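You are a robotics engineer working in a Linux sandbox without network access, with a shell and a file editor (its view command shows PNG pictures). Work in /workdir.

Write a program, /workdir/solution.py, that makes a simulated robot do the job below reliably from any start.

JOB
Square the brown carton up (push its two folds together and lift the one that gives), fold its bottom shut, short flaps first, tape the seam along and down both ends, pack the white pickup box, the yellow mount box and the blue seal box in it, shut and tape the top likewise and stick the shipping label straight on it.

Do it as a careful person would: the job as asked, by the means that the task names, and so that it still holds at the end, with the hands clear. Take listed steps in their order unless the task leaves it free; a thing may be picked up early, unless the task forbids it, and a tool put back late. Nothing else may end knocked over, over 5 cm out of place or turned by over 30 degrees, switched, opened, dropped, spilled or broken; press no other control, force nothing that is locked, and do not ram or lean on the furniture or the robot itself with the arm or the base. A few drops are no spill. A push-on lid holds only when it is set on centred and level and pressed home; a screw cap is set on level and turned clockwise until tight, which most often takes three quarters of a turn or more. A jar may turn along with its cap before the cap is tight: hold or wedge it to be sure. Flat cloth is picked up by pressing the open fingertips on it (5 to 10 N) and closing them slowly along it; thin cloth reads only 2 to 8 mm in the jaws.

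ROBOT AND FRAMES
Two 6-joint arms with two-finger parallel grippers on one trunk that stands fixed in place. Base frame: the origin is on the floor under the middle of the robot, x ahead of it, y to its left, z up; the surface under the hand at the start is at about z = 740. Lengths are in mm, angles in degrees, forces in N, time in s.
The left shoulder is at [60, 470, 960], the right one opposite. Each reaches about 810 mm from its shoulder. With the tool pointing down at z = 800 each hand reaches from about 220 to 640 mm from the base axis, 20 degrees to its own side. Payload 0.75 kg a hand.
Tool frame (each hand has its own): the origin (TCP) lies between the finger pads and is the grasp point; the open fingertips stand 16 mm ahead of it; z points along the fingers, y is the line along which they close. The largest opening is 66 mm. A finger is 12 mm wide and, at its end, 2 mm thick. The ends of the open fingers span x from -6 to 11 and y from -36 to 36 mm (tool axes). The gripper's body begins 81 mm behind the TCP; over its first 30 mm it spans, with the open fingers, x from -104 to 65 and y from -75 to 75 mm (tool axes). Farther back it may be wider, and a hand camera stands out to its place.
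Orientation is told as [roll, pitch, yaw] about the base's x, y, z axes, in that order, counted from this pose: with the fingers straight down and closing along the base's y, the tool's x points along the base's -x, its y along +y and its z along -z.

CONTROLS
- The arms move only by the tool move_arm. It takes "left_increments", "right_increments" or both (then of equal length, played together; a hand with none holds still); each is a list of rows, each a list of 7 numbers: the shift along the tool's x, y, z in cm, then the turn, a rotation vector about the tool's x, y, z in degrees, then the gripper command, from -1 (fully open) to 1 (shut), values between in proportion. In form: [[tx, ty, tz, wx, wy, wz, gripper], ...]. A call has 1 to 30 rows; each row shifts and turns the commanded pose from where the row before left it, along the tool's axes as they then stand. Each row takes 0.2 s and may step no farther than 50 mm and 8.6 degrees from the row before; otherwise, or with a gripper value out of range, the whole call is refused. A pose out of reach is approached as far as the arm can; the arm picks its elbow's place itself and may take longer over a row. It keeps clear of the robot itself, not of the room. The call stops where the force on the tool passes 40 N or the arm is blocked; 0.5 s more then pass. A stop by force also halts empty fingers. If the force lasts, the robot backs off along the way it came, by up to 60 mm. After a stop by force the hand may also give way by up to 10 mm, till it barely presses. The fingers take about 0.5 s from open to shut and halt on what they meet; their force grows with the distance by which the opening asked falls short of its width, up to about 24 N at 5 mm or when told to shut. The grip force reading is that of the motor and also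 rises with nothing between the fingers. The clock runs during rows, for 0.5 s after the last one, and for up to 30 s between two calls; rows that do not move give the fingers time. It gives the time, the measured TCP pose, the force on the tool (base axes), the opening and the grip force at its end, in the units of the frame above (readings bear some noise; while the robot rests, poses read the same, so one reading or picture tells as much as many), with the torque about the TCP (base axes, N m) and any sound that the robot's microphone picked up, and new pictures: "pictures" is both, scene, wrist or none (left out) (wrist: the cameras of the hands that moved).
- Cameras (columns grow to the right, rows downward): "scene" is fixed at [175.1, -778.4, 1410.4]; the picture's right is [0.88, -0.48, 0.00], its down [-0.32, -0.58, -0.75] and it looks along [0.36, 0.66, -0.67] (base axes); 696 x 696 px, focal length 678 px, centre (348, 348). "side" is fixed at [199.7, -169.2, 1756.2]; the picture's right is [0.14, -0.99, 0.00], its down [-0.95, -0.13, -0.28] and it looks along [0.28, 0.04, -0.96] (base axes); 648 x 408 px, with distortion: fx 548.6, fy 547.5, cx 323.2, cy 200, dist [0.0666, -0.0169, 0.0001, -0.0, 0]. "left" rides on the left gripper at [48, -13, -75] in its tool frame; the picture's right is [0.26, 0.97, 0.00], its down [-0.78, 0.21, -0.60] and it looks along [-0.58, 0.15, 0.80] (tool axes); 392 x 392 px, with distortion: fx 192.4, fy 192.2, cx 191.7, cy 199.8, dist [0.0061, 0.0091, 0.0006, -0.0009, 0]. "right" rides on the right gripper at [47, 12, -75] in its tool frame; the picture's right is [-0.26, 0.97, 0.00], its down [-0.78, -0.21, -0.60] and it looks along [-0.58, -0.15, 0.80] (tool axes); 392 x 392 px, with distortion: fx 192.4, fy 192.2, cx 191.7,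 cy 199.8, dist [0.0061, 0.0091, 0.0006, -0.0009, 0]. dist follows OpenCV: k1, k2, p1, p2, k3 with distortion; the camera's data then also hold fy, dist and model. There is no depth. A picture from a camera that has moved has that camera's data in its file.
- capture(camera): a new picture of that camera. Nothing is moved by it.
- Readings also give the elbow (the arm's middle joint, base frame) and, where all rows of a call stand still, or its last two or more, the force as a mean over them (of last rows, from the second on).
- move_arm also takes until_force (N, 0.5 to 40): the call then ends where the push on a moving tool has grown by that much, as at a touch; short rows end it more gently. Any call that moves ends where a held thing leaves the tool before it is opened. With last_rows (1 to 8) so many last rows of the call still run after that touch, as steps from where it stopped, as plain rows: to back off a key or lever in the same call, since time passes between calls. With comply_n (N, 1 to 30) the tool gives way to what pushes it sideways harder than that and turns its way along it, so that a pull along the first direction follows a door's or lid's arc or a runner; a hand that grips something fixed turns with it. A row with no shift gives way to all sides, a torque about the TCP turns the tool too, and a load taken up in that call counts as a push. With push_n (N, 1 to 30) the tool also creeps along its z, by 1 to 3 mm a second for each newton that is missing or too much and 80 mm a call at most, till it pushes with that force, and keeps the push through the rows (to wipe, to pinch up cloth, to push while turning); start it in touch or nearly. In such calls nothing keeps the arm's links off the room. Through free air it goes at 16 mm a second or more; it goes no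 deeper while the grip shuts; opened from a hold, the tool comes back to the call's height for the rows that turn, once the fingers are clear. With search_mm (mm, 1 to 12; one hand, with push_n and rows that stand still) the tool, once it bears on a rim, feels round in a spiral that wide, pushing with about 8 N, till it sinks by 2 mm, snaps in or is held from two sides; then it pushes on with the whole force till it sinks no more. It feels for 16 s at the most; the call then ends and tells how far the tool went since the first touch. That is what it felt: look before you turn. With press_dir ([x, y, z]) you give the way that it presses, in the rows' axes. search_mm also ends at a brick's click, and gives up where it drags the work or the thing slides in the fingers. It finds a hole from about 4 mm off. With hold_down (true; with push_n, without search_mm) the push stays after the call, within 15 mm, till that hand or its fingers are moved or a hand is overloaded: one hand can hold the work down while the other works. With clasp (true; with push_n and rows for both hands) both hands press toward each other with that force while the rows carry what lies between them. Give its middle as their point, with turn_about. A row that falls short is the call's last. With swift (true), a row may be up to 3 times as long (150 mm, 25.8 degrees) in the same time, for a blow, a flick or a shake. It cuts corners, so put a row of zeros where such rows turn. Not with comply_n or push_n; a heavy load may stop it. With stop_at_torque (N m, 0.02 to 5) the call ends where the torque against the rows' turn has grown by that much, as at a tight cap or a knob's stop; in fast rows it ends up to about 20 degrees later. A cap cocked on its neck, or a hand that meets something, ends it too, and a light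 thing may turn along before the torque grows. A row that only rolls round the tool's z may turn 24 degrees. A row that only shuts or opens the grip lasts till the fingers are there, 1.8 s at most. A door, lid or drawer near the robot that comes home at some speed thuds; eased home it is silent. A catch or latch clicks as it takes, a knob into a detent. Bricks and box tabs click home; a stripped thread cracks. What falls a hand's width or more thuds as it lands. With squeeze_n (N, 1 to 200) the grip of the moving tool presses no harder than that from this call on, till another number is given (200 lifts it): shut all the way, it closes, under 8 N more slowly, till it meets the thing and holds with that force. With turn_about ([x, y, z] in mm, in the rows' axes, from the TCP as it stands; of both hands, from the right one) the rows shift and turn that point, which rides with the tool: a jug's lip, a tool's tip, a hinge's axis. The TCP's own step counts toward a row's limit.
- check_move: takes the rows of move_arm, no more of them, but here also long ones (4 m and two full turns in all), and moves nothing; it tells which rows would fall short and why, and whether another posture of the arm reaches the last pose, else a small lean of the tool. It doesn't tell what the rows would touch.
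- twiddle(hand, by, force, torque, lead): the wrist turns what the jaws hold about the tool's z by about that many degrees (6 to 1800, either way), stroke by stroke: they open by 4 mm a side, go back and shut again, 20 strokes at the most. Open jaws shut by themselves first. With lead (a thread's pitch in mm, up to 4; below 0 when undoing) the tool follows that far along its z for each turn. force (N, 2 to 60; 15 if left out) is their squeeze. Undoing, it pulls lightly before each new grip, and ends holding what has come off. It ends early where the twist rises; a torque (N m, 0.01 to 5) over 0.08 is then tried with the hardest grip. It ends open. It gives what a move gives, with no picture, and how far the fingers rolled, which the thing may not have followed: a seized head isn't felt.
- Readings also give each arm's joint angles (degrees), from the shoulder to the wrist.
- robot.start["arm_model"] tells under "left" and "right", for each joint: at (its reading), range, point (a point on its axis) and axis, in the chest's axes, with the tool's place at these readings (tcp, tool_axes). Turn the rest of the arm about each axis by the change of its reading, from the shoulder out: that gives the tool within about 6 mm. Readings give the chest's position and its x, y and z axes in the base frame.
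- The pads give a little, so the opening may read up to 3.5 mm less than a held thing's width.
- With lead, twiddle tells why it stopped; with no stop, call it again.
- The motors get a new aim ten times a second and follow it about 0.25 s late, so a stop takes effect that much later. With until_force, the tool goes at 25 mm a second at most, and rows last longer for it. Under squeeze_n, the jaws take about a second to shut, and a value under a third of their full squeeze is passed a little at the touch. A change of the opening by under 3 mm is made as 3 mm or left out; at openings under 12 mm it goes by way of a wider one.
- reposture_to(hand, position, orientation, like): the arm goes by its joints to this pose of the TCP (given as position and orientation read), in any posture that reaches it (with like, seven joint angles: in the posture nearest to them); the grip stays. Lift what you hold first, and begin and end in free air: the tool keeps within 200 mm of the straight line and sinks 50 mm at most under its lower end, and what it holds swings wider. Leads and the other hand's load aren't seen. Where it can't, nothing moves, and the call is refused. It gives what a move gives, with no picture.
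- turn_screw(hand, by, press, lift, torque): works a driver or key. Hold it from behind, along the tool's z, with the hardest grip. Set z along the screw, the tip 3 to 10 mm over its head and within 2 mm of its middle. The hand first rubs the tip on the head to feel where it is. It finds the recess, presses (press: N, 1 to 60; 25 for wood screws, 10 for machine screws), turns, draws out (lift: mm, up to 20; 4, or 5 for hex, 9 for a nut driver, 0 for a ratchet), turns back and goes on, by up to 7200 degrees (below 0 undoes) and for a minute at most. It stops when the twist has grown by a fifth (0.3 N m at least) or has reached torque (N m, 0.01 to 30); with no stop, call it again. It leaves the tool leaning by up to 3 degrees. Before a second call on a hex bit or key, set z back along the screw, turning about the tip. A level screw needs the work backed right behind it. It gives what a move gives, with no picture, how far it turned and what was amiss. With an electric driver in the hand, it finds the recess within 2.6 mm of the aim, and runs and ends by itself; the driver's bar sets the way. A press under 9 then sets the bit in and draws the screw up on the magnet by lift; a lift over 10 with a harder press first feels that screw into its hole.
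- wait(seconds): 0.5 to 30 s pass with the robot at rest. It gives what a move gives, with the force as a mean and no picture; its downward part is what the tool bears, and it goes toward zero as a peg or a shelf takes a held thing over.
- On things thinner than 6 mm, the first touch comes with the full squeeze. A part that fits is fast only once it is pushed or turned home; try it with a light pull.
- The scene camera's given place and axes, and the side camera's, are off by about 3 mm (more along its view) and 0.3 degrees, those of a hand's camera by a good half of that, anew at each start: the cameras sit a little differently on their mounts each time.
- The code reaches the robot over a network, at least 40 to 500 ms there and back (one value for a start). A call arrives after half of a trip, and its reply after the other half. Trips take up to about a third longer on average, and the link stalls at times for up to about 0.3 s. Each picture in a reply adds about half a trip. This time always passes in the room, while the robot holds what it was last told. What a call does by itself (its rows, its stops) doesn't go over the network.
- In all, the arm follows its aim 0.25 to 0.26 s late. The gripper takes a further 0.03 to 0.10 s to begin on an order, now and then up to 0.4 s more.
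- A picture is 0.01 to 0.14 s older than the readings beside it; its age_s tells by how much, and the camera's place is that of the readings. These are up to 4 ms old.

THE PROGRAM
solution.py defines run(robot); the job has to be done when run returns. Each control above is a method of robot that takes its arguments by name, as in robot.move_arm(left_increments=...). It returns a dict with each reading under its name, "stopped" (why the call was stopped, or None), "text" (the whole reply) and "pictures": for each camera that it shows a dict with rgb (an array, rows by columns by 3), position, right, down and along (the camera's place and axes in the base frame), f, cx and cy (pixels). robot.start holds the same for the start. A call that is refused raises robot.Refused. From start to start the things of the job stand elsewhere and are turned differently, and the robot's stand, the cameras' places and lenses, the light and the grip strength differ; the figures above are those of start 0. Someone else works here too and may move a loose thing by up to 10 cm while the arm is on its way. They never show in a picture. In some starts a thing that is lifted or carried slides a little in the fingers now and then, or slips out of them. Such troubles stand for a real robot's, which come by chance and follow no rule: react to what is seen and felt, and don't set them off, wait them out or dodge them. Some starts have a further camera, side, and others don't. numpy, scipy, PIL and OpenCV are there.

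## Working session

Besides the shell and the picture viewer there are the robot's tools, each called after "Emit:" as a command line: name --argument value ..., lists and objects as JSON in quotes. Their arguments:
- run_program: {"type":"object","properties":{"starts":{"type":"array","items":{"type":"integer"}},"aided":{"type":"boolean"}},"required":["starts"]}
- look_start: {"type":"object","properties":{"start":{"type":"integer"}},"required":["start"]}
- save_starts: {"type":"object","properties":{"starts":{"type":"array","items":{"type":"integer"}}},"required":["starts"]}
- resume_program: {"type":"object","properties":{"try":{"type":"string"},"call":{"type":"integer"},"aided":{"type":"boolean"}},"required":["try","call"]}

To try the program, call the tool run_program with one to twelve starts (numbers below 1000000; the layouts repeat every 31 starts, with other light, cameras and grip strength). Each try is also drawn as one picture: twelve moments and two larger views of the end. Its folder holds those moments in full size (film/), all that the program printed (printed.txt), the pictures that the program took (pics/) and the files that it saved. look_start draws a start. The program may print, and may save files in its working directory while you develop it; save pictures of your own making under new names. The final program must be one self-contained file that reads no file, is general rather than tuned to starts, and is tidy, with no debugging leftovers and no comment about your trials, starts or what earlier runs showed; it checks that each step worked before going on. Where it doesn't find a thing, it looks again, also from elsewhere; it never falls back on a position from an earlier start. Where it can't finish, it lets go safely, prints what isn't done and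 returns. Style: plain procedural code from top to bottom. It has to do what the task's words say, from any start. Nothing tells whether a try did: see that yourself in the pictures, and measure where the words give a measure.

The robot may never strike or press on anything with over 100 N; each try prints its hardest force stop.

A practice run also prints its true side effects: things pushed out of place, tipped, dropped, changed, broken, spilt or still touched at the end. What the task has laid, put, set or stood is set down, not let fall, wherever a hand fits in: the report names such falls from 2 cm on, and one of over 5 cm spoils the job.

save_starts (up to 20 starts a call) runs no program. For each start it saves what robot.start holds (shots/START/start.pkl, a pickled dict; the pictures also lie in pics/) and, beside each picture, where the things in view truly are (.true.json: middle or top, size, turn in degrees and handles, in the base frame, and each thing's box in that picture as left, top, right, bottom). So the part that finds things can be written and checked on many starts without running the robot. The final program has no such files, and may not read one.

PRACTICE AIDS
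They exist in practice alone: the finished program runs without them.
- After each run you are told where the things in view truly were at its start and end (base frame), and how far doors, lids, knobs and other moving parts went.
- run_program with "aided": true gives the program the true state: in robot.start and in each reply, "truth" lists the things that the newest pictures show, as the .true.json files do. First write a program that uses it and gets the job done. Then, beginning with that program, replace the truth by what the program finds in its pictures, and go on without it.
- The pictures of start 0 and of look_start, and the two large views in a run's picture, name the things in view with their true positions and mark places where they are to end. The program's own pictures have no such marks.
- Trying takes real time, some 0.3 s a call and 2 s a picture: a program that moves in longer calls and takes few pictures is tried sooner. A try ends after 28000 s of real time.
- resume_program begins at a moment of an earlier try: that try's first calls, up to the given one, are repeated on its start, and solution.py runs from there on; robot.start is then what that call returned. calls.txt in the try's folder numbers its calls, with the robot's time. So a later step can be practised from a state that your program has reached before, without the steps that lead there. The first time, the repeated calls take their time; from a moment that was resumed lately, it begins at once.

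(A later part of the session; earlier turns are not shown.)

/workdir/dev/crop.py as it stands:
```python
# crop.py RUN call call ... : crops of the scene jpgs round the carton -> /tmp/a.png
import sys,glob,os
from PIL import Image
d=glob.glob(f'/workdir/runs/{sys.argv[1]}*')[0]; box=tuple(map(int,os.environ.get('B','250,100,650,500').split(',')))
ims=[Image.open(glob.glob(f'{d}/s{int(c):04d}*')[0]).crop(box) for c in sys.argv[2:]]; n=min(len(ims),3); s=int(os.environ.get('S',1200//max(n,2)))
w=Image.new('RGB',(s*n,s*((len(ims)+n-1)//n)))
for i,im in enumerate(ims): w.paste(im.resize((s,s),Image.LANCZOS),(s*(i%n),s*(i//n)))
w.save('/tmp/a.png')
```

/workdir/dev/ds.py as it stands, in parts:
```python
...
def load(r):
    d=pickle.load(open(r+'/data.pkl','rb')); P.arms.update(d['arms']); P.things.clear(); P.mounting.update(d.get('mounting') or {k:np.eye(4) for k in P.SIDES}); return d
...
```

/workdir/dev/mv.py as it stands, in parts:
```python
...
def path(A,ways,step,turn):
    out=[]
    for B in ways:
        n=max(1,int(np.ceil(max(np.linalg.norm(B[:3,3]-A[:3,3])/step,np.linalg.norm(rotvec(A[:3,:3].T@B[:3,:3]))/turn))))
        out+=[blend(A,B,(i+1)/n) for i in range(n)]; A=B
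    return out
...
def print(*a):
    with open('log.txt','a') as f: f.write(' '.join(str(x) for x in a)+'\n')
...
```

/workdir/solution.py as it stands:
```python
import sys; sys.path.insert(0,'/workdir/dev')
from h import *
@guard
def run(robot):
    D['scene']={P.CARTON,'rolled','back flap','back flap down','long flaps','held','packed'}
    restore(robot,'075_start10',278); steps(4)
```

```bash
cd /workdir; ls runs | tail -8; ls runs/081_start10 | head -60; W=200 dev/l 081 . 140
```

```text
074_start10
075_start10
076_start10
077_start10
078_start10
079_start10
080_start10
081_start10
calls.txt
ck278.pkl
ck298.pkl
ck329.pkl
ck361.pkl
ck374.pkl
ck412.pkl
ck430.pkl
ck479.pkl
ck507.pkl
ck529.pkl
ck553.pkl
ck555.pkl
ck578.pkl
ck614.pkl
ck634.pkl
ck665.pkl
ck717.pkl
ck732.pkl
ck769.pkl
ck788.pkl
data.pkl
film
film.png
log.txt
pics
printed.txt
s0298_brown_carton.jpg
s0309_rolled.jpg
s0315_back_flap.jpg
s0329_brown_carton.jpg
s0346_back_flap_down.jpg
s0358_long_flaps.jpg
s0361_held.jpg
s0430_brown_carton.jpg
s0453_brown_carton.jpg
s0454_brown_carton.jpg
s0479_brown_carton.jpg
s0507_brown_carton.jpg
s0529_brown_carton.jpg
s0550_packed.jpg
s0575_packed.jpg
s0600_packed.jpg
s0614_brown_carton.jpg
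s0634_brown_carton.jpg
s0645_rolled.jpg
s0651_back_flap.jpg
s0665_brown_carton.jpg
s0687_brown_carton.jpg
s0688_brown_carton.jpg
s0703_back_flap_down.jpg
s0714_long_flaps.jpg
s0717_held.jpg
s0788_brown_carton.jpg
s0794_error.jpg
solution.py
== 081_start10
329 556 scene brown carton true  sk87 
329 556 >> shut_long_flaps
345 586 back flap down [55 -42 5] [54 -35 9]
346 586 scene back flap down true [382 -4 -135] z866 sk89 bB90 fB-4 lB90 rB90
357 606 long flaps [-16 23 6] [55 -40 5]
358 606 scene long flaps true [381 -3 -134] z866 sk89 bB90 fB90 lB90 rB90 fT3
360 611 held [55 -10 0]
361 611 scene held true [371 7 -134] z866 sk89 bB90 fB87 lB90 rB90 bT-4 fT12
361 611 >> pick tape gun left
365 620 tape gun [558 300 -78] 0.65 0.93 164 err [-4 6 1]
369 625 tape gun [559 301 -79] 0.69 0.79 110 err [-3 7 0]
374 632 >> run_tape
378 643 roller [-50 175 -45] [-49 176 -43] [-1 -1 -1] 
379 646 roller [-50 107 -45] [-51 111 -45] [-0 -4 -2] 
380 646 roller [-50 107 -45] [-51 107 -44] [1 -4 -2] 
381 648 roller [-110 125 -45] [-108 122 -45] [-1 -2 -2] 
382 650 roller [-160 115 -40] [-158 114 -40] [-3 -1 -3] 
383 652 roller [-160 0 -30] [-160 -1 -29] [-3 -1 -4] 
384 653 roller [-140 0 -52] [-140 1 -63] [-2 -1 5] 
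385 654 roller [-140 0 -52] [-140 -0 -55] [-2 -1 7] 
386 656 roller [-126 0 -52] [-123 -2 -49] [-2 1 5] 
387 657 roller [-123 0 -30] [-121 0 -32] [-2 0 6] rip
388 658 roller [-123 0 -8] [-120 -1 -8] [-2 1 6] rip
389 660 roller [-123 0 16] [-112 -1 18] [-2 2 5] 
390 661 roller [-99 0 18] [-102 1 22] [-0 1 5] 
391 662 roller [-93 0 16] [-102 -1 18] [7 1 0] rip
392 663 roller [-93 0 16] [-93 1 18] [7 0 0] 
395 669 roller [-33 0 18] [-16 -3 18] [1 1 0] rip, rip
396 672 roller [27 0 18] [38 3 10] [-4 0 0] rip, rip
397 675 roller [82 0 18] [90 4 3] [-7 -1 0] rip, rip
402 682 roller [110 0 18] [118 3 -0] [-14 -3 0] rip
403 683 roller [131 0 10] [123 -4 11] [-8 -0 -1] 
404 684 roller [131 0 10] [129 -1 11] [-6 1 -2] 
405 685 roller [128 0 -7] [127 -2 7] [0 2 -13] 
406 686 roller [128 0 -7] [129 -0 -11] [0 2 -10] 
407 687 roller [128 0 -27] [128 2 -29] [0 1 -8] rip
408 688 roller [128 0 -49] [127 -0 -50] [0 1 -7] 
409 691 roller [128 0 -49] [124 -3 -49] [0 3 -8] 
410 693 roller [163 0 -49] [163 4 -54] [0 -0 -4] 
411 695 heard snap
411 695 roller [188 0 48] [187 2 49] [1 -2 -4] snap
412 696 >> put left
429 727 brown carton [372 0 -134 89] 0.79 317 true [373 -5 -134] z866 sk89 bB90 fB89 lB90 rB90 bT2
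430 727 scene brown carton true  sk87 
430 727 >> tip_over
430 727 >> swing
452 765 brown carton [364 2 -88 88] 0.40 390 true [419 -2 -89] z866 sk89 bB90 fB89 lB90 rB90
453 765 scene brown carton true  sk87 
453 765 brown carton [419 5 -89 88] 0.73 372 true  sk87 
454 765 scene brown carton true  sk87 
478 822 brown carton [421 6 -90 92] 0.80 334 true [425 0 -91] z818 sk89 bB90 fB89 lB90 rB90
479 822 scene brown carton true  sk87 
479 822 >> stand_up
490 844 pinched 3 3
506 874 brown carton [383 6 -90 90] 0.75 296 true [385 -1 -91] z793 sk89 bB90 fB89 rB90
507 874 scene brown carton true [385 -2 -91] z793 sk87 
507 874 >> spread_long_flaps
528 918 brown carton [375 6 -91 95 -16 -17] 0.67 328 true [378 -3 -92] z793 sk89 bB90 fB89 lB90 bT-12 fT-19
529 918 scene brown carton true [378 -4 -92] z793 sk87 
529 918 >> pack white box
529 918 >> pick white box right
533 923 white box [315 -505 -70] 0.77 0.62 71 err [6 3 1]
537 928 white box [315 -504 -70] 0.79 1.00 57 err [6 4 1]
549 949 packed [0 1 -6]
550 949 scene packed true [379 -3 -92] z793 sk89 bB90 fB89 lB90 rB90 bT-12 fT-19
553 955 >> pack yellow box
555 959 >> pick yellow box left
559 964 yellow box [361 342 34] 0.74 0.93 72 err [-7 3 0]
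563 969 yellow box [360 340 35] 0.73 0.76 55 err [-8 1 1]
574 990 packed [0 -2 -6]
575 990 scene packed true [377 -2 -91] z793 sk89 bB90 fB89 lB90 rB90 bT-12 fT-19
578 996 >> pack blue box
578 996 >> pick blue box left
582 1003 blue box [280 402 57] 0.68 0.95 60 err [-7 4 1]
586 1009 blue box [279 400 57] 0.67 0.58 57 err [-8 2 1]
599 1029 packed [-0 -0 -7]
600 1029 scene packed true [377 -2 -91] z793 sk89 bB90 fB89 lB90 rB90 bT-12 fT-19
613 1055 brown carton [376 6 -91 89 -8 -22] 0.75 422 true [378 -2 -91] z793 sk89 bB90 fB89 rB90 bT-12 fT-19
614 1055 scene brown carton true [378 -3 -92] z793 sk87 
614 1055 >> fold_short_flaps
633 1096 brown carton [377 7 -92 91 -8 -24 52 53] 0.74 367 true [379 1 -92] z793 sk89 bB90 fB89 lB90 bT-12 fT-19 lT50 rT50
634 1096 scene brown carton true  sk87 
634 1096 >> start_back_flap
644 1118 rolled [62 -28 17] [-62 -29 18]
645 1118 scene rolled true [379 2 -92] z793 sk89 fB89 lB90 rB90 bT-12 fT44 lT100 rT100
650 1125 back flap [68 -20 6] [-70 -22 7]
651 1125 scene back flap true [376 2 -92] z793 sk89 fB90 lB90 rB90 bT-12 fT71 lT93 rT92
664 1150 brown carton [374 7 -92 91 -12 37] 0.62 428 true [375 1 -92] z793 sk89 bB90 fB90 lB90 bT-12 fT35 lT87 rT84
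665 1150 scene brown carton true  sk87 
665 1150 >> shut_long_flaps
665 1150 >> swing
686 1192 brown carton [375 -5 -136 93 -11 19] 0.20 462 true [415 -42 -135] z793 sk89 bB90 fB90 rB90 bT-12 fT34 lT87 rT83
687 1192 scene brown carton true  sk87 
687 1192 brown carton [413 -36 -134 90 -10 37] 0.73 563 true  sk87 
688 1192 scene brown carton true  sk87 
702 1218 back flap down [54 -39 3] [54 -35 9]
703 1218 scene back flap down true [416 -43 -135] z793 sk89 bB90 fB90 lB90 bT-14 fT90 lT90 rT90
713 1239 long flaps [-15 23 3] [54 -38 3]
714 1239 scene long flaps true [416 -43 -135] z793 sk89 bB90 fB90 lB90 bT90 fT90 lT90 rT90
716 1244 held [55 -14 -1]
717 1244 scene held true [415 -42 -134] z793 sk89 bB90 fB90 lB90 rB90 bT90 fT90 lT90 rT90
717 1244 >> pick tape gun left
722 1255 tape gun [561 288 -75] 0.63 0.96 142 err [-4 7 0]
727 1261 tape gun [562 288 -75] 0.64 0.79 105 err [-3 7 0]
732 1268 >> run_tape
736 1278 roller [-50 175 -45] [-49 176 -43] [-1 -1 -1] 
737 1281 roller [-50 107 -45] [-52 109 -45] [1 -2 -1] 
738 1283 roller [-110 125 -45] [-108 122 -43] [-1 0 -3] 
739 1285 roller [-160 115 -40] [-160 116 -39] [-0 -0 -3] 
740 1287 roller [-160 0 -30] [-160 -0 -28] [-1 -0 -5] 
741 1288 roller [-140 0 -52] [-138 2 -66] [-2 -2 6] 
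742 1289 roller [-140 0 -52] [-139 1 -55] [-3 -3 9] 
743 1290 roller [-126 0 -52] [-124 -1 -51] [-3 -2 8] rip
744 1292 roller [-124 0 -30] [-122 -1 -33] [-3 -1 10] rip
745 1293 roller [-124 0 -8] [-121 -1 -7] [-3 -0 10] rip
746 1294 roller [-124 0 16] [-110 -3 18] [-3 2 8] 
747 1296 roller [-100 0 18] [-102 4 19] [-2 -1 8] 
748 1297 roller [-94 0 16] [-102 1 12] [5 -2 0] rip
749 1298 roller [-94 0 16] [-93 -1 12] [4 -1 0] 
752 1304 roller [-34 0 12] [-19 -2 12] [-2 0 0] rip, rip
753 1307 roller [26 0 12] [36 0 5] [-6 0 0] rip, rip
754 1310 roller [81 0 12] [89 5 -4] [-9 -2 0] rip
760 1317 roller [109 0 12] [116 1 -7] [-15 -3 0] rip
761 1318 roller [130 0 4] [124 -4 5] [-10 1 -1] 
762 1319 roller [130 0 4] [128 -2 6] [-8 2 -3] 
763 1321 roller [127 0 -13] [126 1 -11] [0 1 -4] 
764 1322 roller [127 0 -33] [125 1 -29] [0 1 -7] rip
765 1323 roller [127 0 -55] [124 0 -54] [0 1 -8] snap, rip
766 1326 roller [127 0 -55] [123 -1 -58] [0 2 -5] 
767 1328 roller [162 0 -55] [163 1 -56] [-1 1 -3] 
768 1330 heard snap
768 1330 roller [187 0 42] [184 1 32] [2 -1 5] snap
769 1331 >> put left
787 1363 brown carton [410 -40 -133 91] 0.69 327 true [412 -45 -135] z792 sk89 bB90 lB90 rB90 bT90 fT90 lT90 rT90
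788 1363 scene brown carton true  sk87 
788 1363 >> stick_label
788 1363 >> swing
793 1376 ERROR [('run', 6), ('steps', 79), ('stick_label', 1778), ('turn_to', 1459), ('swing', 1443), ('go', 386), ('move', 329), ('orders_for', 298)] Trouble('the left hand cannot reach [515.  73. 81
794 1376 scene error true [412 -45 -135] z792 sk89 bB90 lB90 rB90 bT90 fT90 lT90 rT90
794 1376 end, real 1138 s, cpu 15
```

```bash
cd /workdir; ls runs/081_start10/film runs/081_start10/pics | head -40; cat runs/081_start10/printed.txt | tail -30; cd dev; B=300,200,620,520 S=600 python3 crop.py 081 430 453 788 794
```

```text
runs/081_start10/film:
00_462s.png
01_504s.png
02_586s.png
03_611s.png
04_727s.png
05_806s.png
06_918s.png
07_1029s.png
08_1125s.png
09_1192s.png
10_1311s.png
11_1376s.png

runs/081_start10/pics:
322_scene.json
322_scene.png
335_right.json
335_right.png
340_left.json
340_left.png
343_scene.json
343_scene.png
354_scene.json
354_scene.png
360_scene.json
360_scene.png
366_left.json
366_left.png
371_right.json
371_right.png
374_scene.json
374_scene.png
392_scene.json
392_scene.png
404_scene.json
404_scene.png
407_scene.json
407_scene.png
411_left.json
```

View /tmp/a.png

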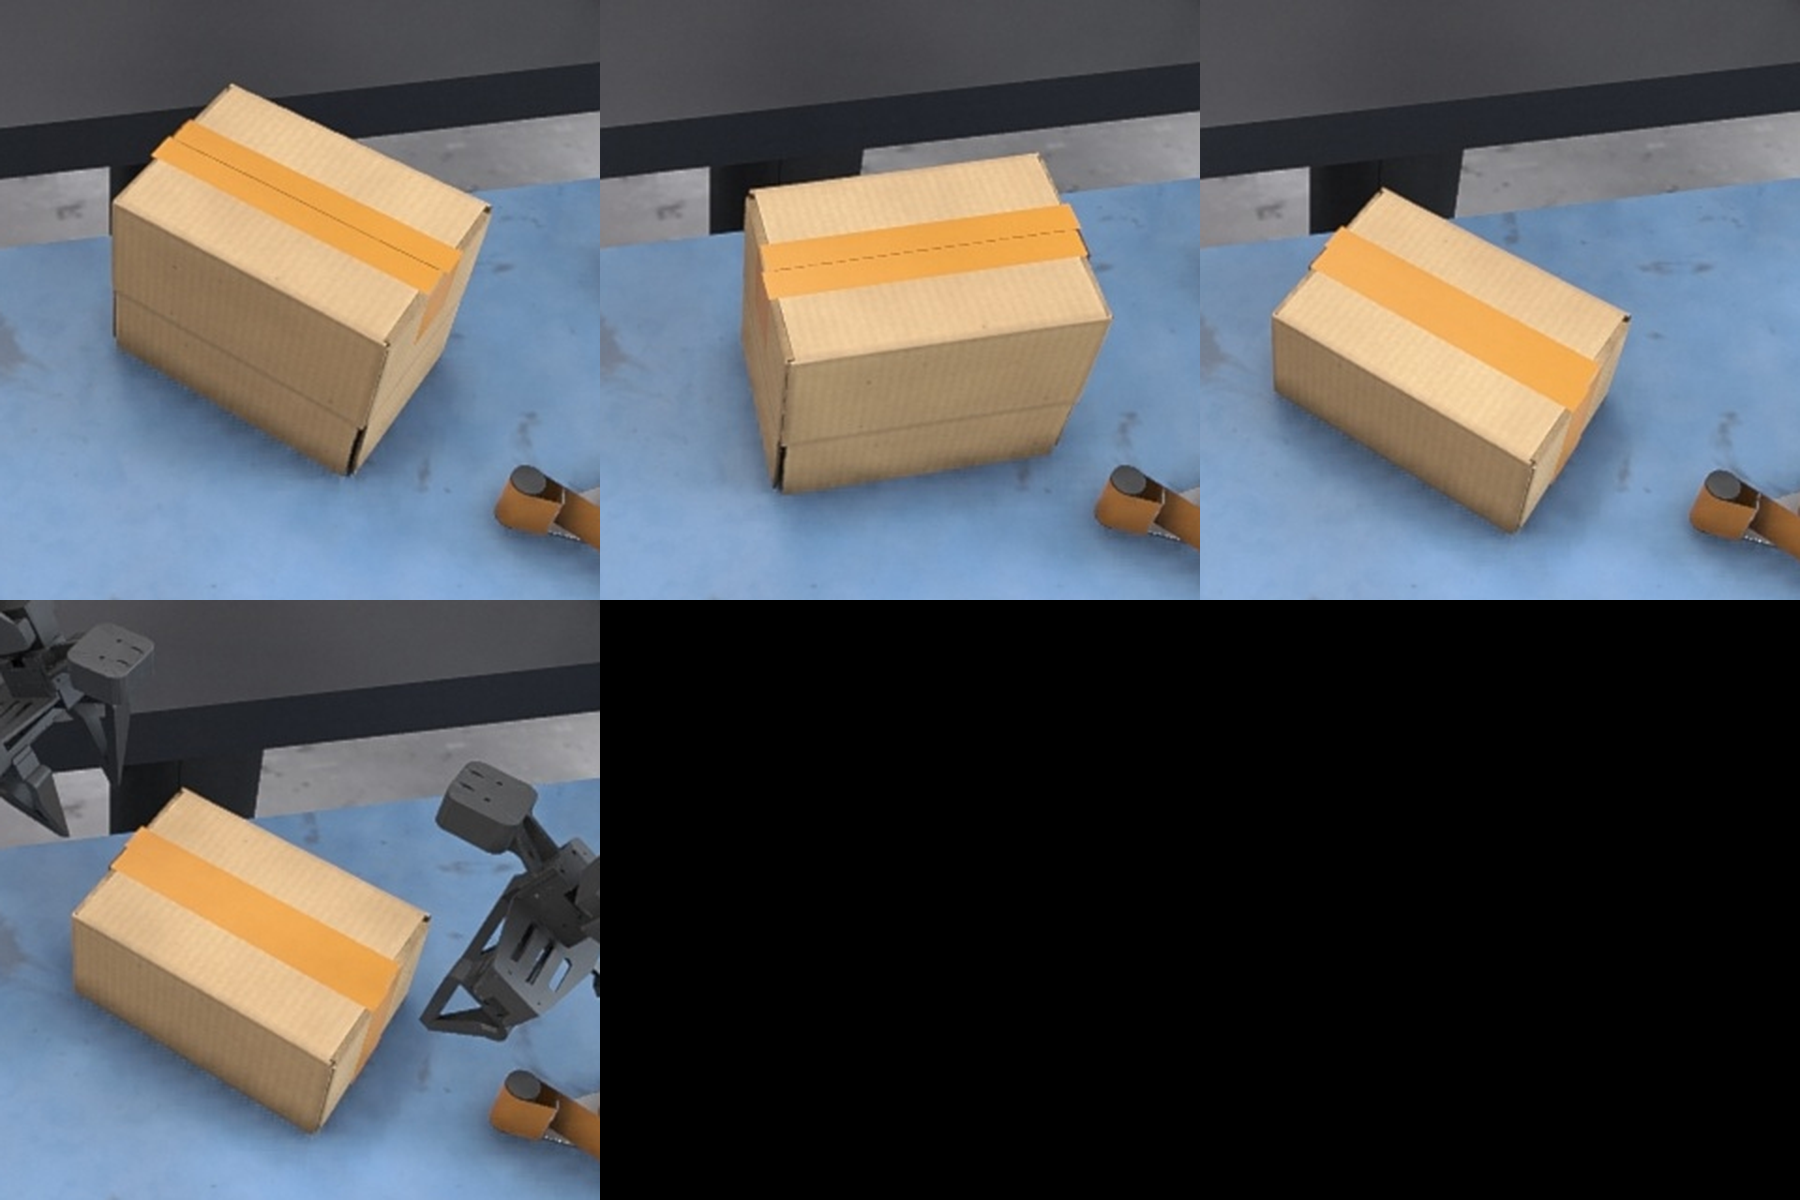

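```bash
cd /workdir/dev; cat fr.py; python3 fr.py 081 430 446; python3 fr.py 081 665 680; nproc; free -g
```

```text
# fr.py RUN from to : readings per call (tip position, tip minus aim, force)
import sys; sys.path.insert(0,'/workdir/dev')
import pickle,glob,numpy as np, prog as P
f=lambda v:'['+' '.join('%.0f'%x for x in v)+']'
d=pickle.load(open(glob.glob(f'/workdir/runs/{sys.argv[1]}*')[0]+'/data.pkl','rb')); L=d['log']; P.arms.update(d['arms']); P.mounting.update(d['mounting'])
sides=[s for s in P.SIDES if len(sys.argv)<5 or s[0]==sys.argv[4]]
for i,(c,n,tag,r,_) in enumerate(L):
    if not int(sys.argv[2])<=c<=int(sys.argv[3]) or 'left_position' not in r: continue
    s='%d %s '%(c,n[:4]); 
    for side in sides:
        a=P.arms[side]; sent=L[min(i+1,len(L)-1)][4][side]; a.read=sent; P.take_readings(r); p=P.apply(P.tool_now(side),P.TIP)
        s+='%s %s e%s F%s o%.1f '%(side[0],f(p-(0,0,740)),f(p-P.apply(P.tool_pose(side,sent+a.offset),P.TIP)),f(r[side+'_force']),r[side+'_opening'])
    print(s,(r['stopped'] or '')[:40])
431 move l [355 449 413] e[0 0 0] F[-4 0 -4] o65.7 r [353 -448 415] e[-1 0 -1] F[-7 0 -8] o65.9  
432 move l [474 108 194] e[-0 -0 -0] F[-16 11 -3] o65.7 r [353 -448 416] e[-1 0 -0] F[-4 0 -4] o65.9  
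433 repo l [475 107 196] e[0 -1 1] F[-16 11 -4] o65.7 r [354 -448 416] e[-1 0 -0] F[-4 -0 -4] o65.9  
434 move l [475 107 196] e[0 -1 1] F[-12 8 -3] o65.7 r [269 -107 198] e[-0 1 3] F[1 2 4] o65.9  
435 repo l [475 107 196] e[0 -1 1] F[-13 9 -2] o65.7 r [269 -107 197] e[-0 1 2] F[-0 1 5] o65.9  
436 move l [461 95 129] e[-1 0 -6] F[20 -12 -1] o65.7 r [280 -97 134] e[-2 -2 -0] F[-5 -8 -1] o65.9  
437 move l [461 94 133] e[-2 -0 -7] F[19 -13 -1] o65.7 r [282 -95 134] e[-1 -2 -1] F[-4 -7 1] o65.9  
438 move l [461 95 134] e[-3 -1 -8] F[7 -6 -3] o65.7 r [282 -94 135] e[-1 -2 -1] F[-4 -8 1] o65.9  
439 move l [452 85 129] e[12 13 -6] F[-2 7 -4] o65.7 r [289 -88 135] e[-4 -2 -2] F[-7 -9 -1] o65.9  
440 move l [380 122 131] e[8 7 -6] F[4 1 -1] o65.7 r [375 -116 137] e[3 -8 0] F[-4 -6 -2] o65.9  
441 move l [378 146 133] e[0 -0 -2] F[8 -7 -4] o65.7 r [378 -140 133] e[-0 1 -2] F[9 8 -3] o65.9  
442 move l [378 151 201] e[-0 -1 -4] F[1 -1 -6] o65.7 r [377 -145 201] e[-1 0 -4] F[1 0 -7] o65.9  
443 move l [265 152 324] e[-0 -1 -1] F[3 -6 2] o65.7 r [377 -145 202] e[-1 0 -3] F[0 0 -6] o65.9  
444 repo l [265 153 326] e[-1 -1 1] F[5 -6 1] o65.7 r [377 -145 202] e[-1 0 -3] F[0 0 -6] o65.9  
446 move l [356 449 411] e[1 -0 -2] F[-6 0 -7] o65.7 r [377 -145 203] e[-1 1 -1] F[2 1 -5] o65.9  
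666 move l [355 449 412] e[-0 0 -1] F[-6 0 -6] o65.7 r [355 -449 416] e[1 -0 -0] F[-2 1 -3] o65.7  
667 move l [377 156 125] e[-1 0 2] F[1 -1 4] o65.7 r [355 -449 416] e[1 -0 -0] F[-1 0 -2] o65.7  
668 repo l [376 157 123] e[-2 0 0] F[-2 1 2] o65.7 r [355 -449 416] e[1 -0 0] F[-1 -0 -2] o65.7  
669 move l [377 156 123] e[-2 0 -0] F[-3 2 2] o65.7 r [371 -141 125] e[2 1 2] F[1 1 5] o65.7  
670 repo l [377 156 123] e[-2 0 -0] F[-4 2 3] o65.7 r [371 -141 124] e[1 0 1] F[3 2 2] o65.7  
671 move l [376 139 63] e[-2 1 0] F[-6 6 2] o65.7 r [368 -125 64] e[-2 -1 1] F[-8 -6 3] o65.7  
672 move l [378 138 63] e[-1 1 1] F[-7 6 2] o65.7 r [371 -123 63] e[-1 -1 0] F[-8 -6 1] o65.7  
673 move l [377 125 65] e[14 17 -4] F[3 7 -1] o65.7 r [370 -112 64] e[13 -19 -5] F[-2 -13 -1] o65.7  
674 move l [458 81 66] e[32 29 1] F[-8 16 1] o65.7 r [296 -87 63] e[-8 -9 -7] F[-12 -18 3] o65.7  
675 move l [480 104 65] e[0 -0 2] F[-16 9 2] o65.7 r [277 -99 61] e[1 -1 -3] F[6 10 -5] o65.7  
676 move l [481 109 126] e[-2 1 -7] F[1 -1 -6] o65.7 r [272 -105 130] e[-0 -3 -3] F[1 0 -7] o65.7  
677 move l [265 154 254] e[-0 1 1] F[4 -7 0] o65.7 r [273 -104 132] e[0 -1 -2] F[1 2 -6] o65.7  
678 repo l [265 154 254] e[-1 0 0] F[2 -6 -1] o65.7 r [273 -104 132] e[0 -1 -1] F[2 1 -6] o65.7  
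680 move l [355 449 412] e[-0 -0 -1] F[-5 0 -7] o65.7 r [273 -103 133] e[0 -1 0] F[2 2 -4] o65.7  
2
               total        used        free      shared  buff/cache   available
Mem:               3           0           3           0           0           3
Swap:              0           0           0
```

```bash
cd /workdir/dev; cat ed.py; cat dryrun.py; cat dall; cat mock.py | head -80
```

```text
import re,glob
def sub(f,a,b):
    f=glob.glob('/workdir/dev/p/'+f+'*')[0]; s=open(f).read(); assert s.count(a)==1,(f,s.count(a),a[:80]); open(f,'w').write(s.replace(a,b))
def put(code):
    """replace top-level functions by name wherever they are"""
    for part in re.split(r'\n\n\n(?=def )',code.strip('\n')):
        name=re.match(r'def (\w+)',part).group(1); hit=0
        for f in sorted(glob.glob('/workdir/dev/p/*.py')):
            s=open(f).read(); m=re.search(r'^def %s\(.*?\n(?=\n*(?:[^\s)]|\Z))'%name,s,re.S|re.M)
            if m: open(f,'w').write(s[:m.start()]+part.rstrip('\n')+'\n'+s[m.end():]); hit+=1; last=f; prev=name
        if not hit:
            s=open(last).read(); m=re.search(r'^def %s\(.*?\n(?=\n*(?:[^\s)]|\Z))'%prev,s,re.S|re.M); open(last,'w').write(s[:m.end()]+'\n\n'+part.rstrip('\n')+'\n'+s[m.end():]); prev=name
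def drop(name):
    for f in sorted(glob.glob('/workdir/dev/p/*.py')):
        s=open(f).read(); m=re.search(r'^def %s\(.*?\n(?=[^\s)]|\Z)'%name,s,re.S|re.M)
        if m: open(f,'w').write(s[:m.start()]+s[m.end():])
# whole job on the kinematic mock with perfect perception
import os; os.environ['OMP_NUM_THREADS']=os.environ['OPENBLAS_NUM_THREADS']='1'
import sys,traceback,time,numpy as np,cv2,pickle
from mock import *
np.set_printoptions(suppress=True,precision=0,linewidth=200)
EDGE={0:328,8:328,30:285}
def fake(n):
    T=lay.truth(n)
    def find():
        P.things[P.CARTON]=P.SimpleNamespace(upright=False,skew=P.FLAT,flaps={}); f=lay.flat_truth(T); P.set_carton(f)
        for k in lay.NAMES:
            F=lay.frame(T,k)
            if F is None and k==P.GUN: F=P.on_table(600,280,-85)
            if F is not None: P.things[k]=P.SimpleNamespace(frame=F,solids=P.SHAPES[k])
        e=EDGE.get(n,min(f[0]-165,250)); P.world.table=T.get('edge',np.array([[e,-650],[880,-650],[880,500],[e,500]],np.float32)); P.world.home_of_gun=P.things[P.GUN].frame
    P.STEPS[0]=('find',find)
P.snapshot=lambda s:None
P.locate=lambda name,*a,**k:P.things[name].frame
P.fit_carton=lambda *a,**k:True
P.gripping=lambda *a:True
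_j=P.jaws
def jaws(sides,o,sq=200):
    _j(sides,o,sq)
    if o==0 and sq<200:
        for s in sides: P.arms[s].opening=3
P.jaws=jaws
_m=P.move
P.move=lambda *a,**k:_m(*a,**k)+'rip'
P.pushing=lambda side,tool,force,at=None:tool
import warnings; warnings.simplefilter('ignore')
_r=P.orders_for
LOW={}
def rows_for(side,poses):
    q=P.arms[side].sent; fn=next(f.name for f in traceback.extract_stack()[::-1] if f.name not in('rows_for','move','go','<lambda>','<dictcomp>','settle','jaws','withdraw'))
    for T in poses:
        q=P.joints_for(side,T,q)
        if q is None: break
        m=min(P.margin(q),abs(q[4])+3)
        if m<LOW.get((fn,side),(99,))[0]: LOW[fn,side]=(m,q)
        if m<0: print('   joints',side,q); break
    return _r(side,poses)
P.orders_for=rows_for; P.HAND_WEIGHT=P.HAND_WEIGHT*0; P.FRICTION=P.FRICTION*0; P.GUN_WEIGHT=0
def dry(n,watch=None,verbose=False):
    fake(n); r=Mock(n); r.watch=watch; P.wake(r); t=time.time(); out=[]
    P.note=lambda *a:out.append(a) if a[0] in('plan',) else None
    try:
        for what,step in P.STEPS: r.what=what; step()
        print(n,'ok sim %.0f cpu %.0f'%(r.t,time.time()-t),*out[0][1:])
    except P.Trouble as e:
        tb=traceback.extract_tb(sys.exc_info()[2]); print(n,'FAIL',what,[(x.name,x.lineno) for x in tb[1:] if 'prog' in x.filename][-4:],e,*(out[0][1:] if out else ()))
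    if verbose:
        for k,(m,q) in LOW.items():
            if m<10: print('   ',*k,'%.0f'%m,q)
    LOW.clear()
    return r
if __name__=='__main__':
    for n in sys.argv[1:]: dry(int(n),verbose=len(sys.argv)<3)
#!/bin/bash
cd /workdir/dev; (python3 dryrun.py 0 1 4 5 7 8 9 10 11 12 15 > /tmp/a.txt & python3 dryrun.py 16 20 21 22 23 24 25 26 28 30 > /tmp/b.txt; wait; cat /tmp/a.txt /tmp/b.txt) | cut -c1-210
import sys,os,glob,json,importlib.util,pickle,numpy as np
sys.path.insert(0,'/workdir/dev')
from scipy.spatial.transform import Rotation as Rot
import prog as P, lay
class Mock:
    class Refused(Exception): pass
    def __init__(s,n):
        s.start=pickle.load(open(f'/workdir/shots/{n}/start.pkl','rb')); s.start['truth']=list(lay.truth(n).values()); s.t=0
        s.q={k:np.delete(s.start[k+'_joint angles'],2) for k in P.SIDES}; s.o={k:66. for k in P.SIDES}
        s.T={k:P.pose(s.start[k+'_position'],Rot.from_euler('xyz',s.start[k+'_orientation'],degrees=True).as_matrix()@P.DOWN) for k in P.SIDES}
        s.lens={k:P.inverse(s.T[k])@P.camera_in(s.start['pictures'][k]) for k in P.SIDES}; s.watch=None
    def rep(s):
        r={'stopped':None,'clock':s.t}
        for k in P.SIDES:
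            q=s.q[k]; r.update({k+'_position':list(s.T[k][:3,3]),k+'_orientation':list(Rot.from_matrix(s.T[k][:3,:3]@P.DOWN).as_euler('xyz',degrees=True)),k+'_joint angles':[q[0],q[1],0,*q[2:]],k+'_force':[0,0,0],k+'_opening':s.o[k]})
        return r
    def move_arm(s,**kw):
        n=max(len(kw.get(k+'_increments') or []) for k in P.SIDES)
        for i in range(n):
            for k in P.SIDES:
                for row in (kw.get(k+'_increments') or [])[i:i+1]:
                    assert np.linalg.norm(row[:3])<=5.001 and np.linalg.norm(row[3:6])<=8.6 and abs(row[6])<=1,row
                    s.T[k]=s.T[k]@P.pose(np.array(row[:3])*10,P.rotation(row[3:6])); s.q[k]=P.joints_for(k,s.T[k],s.q[k]); s.o[k]=33*(1-row[6])
            if s.watch: s.watch(s)
        s.t+=0.8+0.2*n; return s.rep()
    def capture(s,camera):
        p=dict(s.start['pictures'][camera]); C=s.T[camera]@s.lens[camera]; p.update(position=C[:3,3],right=C[:3,0],down=C[:3,1],along=C[:3,2]); return {'pictures':{camera:p}}
    def wait(s,seconds): s.t+=seconds; return s.rep()
    def reposture_to(s,**k): s.t+=0.8; return s.rep()
if __name__=='__main__':
    os.makedirs('/tmp/dry',exist_ok=True); os.chdir('/tmp/dry'); open('log.txt','w')
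    sp=importlib.util.spec_from_file_location('sol','/workdir/solution.py'); m=importlib.util.module_from_spec(sp); sp.loader.exec_module(m)
    for n in sys.argv[1:]: m.run(Mock(int(n)))
    print(open('log.txt').read()[-1500:])
```

```bash
cd /workdir/dev; cat > /tmp/w.py <<'E'
import sys,pickle,glob,numpy as np,cv2
sys.path.insert(0,'/workdir/dev'); import prog as P
d=pickle.load(open(glob.glob(f'/workdir/runs/{sys.argv[1]}*')[0]+'/data.pkl','rb'))
V=[v for v in d['views'] if any(abs(v.call-int(c))<=0 for c in sys.argv[2:])] if len(sys.argv)>2 else []
print([(v.call,v.side[0],v.tag[:6]) for v in d['views']])
if V:
    n=min(3,len(V)); s=1500//max(n,2); w=np.zeros((s*((len(V)+n-1)//n),s*n,3),np.uint8)
    for i,v in enumerate(V): w[s*(i//n):s*(i//n+1),s*(i%n):s*(i%n+1)]=cv2.resize(v.rgb[...,::-1],(s,s),interpolation=cv2.INTER_CUBIC)
    cv2.imwrite('/tmp/a.png',w)
E
cp /tmp/w.py views.py; python3 views.py 081
```

```text
[(290, 'r', 'fold_s'), (295, 'l', 'fold_s'), (321, 'l', 'start_'), (326, 'r', 'start_'), (365, 'l', 'pick'), (369, 'l', 'pick'), (422, 'l', 'resume'), (427, 'r', 'resume'), (445, 'l', 'swing'), (450, 'r', 'swing'), (471, 'r', 'tip_ov'), (476, 'l', 'tip_ov'), (499, 'l', 'stand_'), (504, 'r', 'stand_'), (521, 'r', 'spread'), (526, 'l', 'spread'), (533, 'r', 'pick'), (537, 'r', 'pick'), (559, 'l', 'pick'), (563, 'l', 'pick'), (582, 'l', 'pick'), (586, 'l', 'pick'), (606, 'l', 'resume'), (611, 'r', 'resume'), (626, 'r', 'fold_s'), (631, 'l', 'fold_s'), (657, 'r', 'start_'), (662, 'l', 'start_'), (679, 'l', 'swing'), (684, 'r', 'swing'), (722, 'l', 'pick'), (727, 'l', 'pick'), (780, 'r', 'resume'), (785, 'l', 'resume')]
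```

```bash
cd /workdir/dev; python3 views.py 081 422 427 445 450 780 785 >/dev/null
```

```text
(no output)
```

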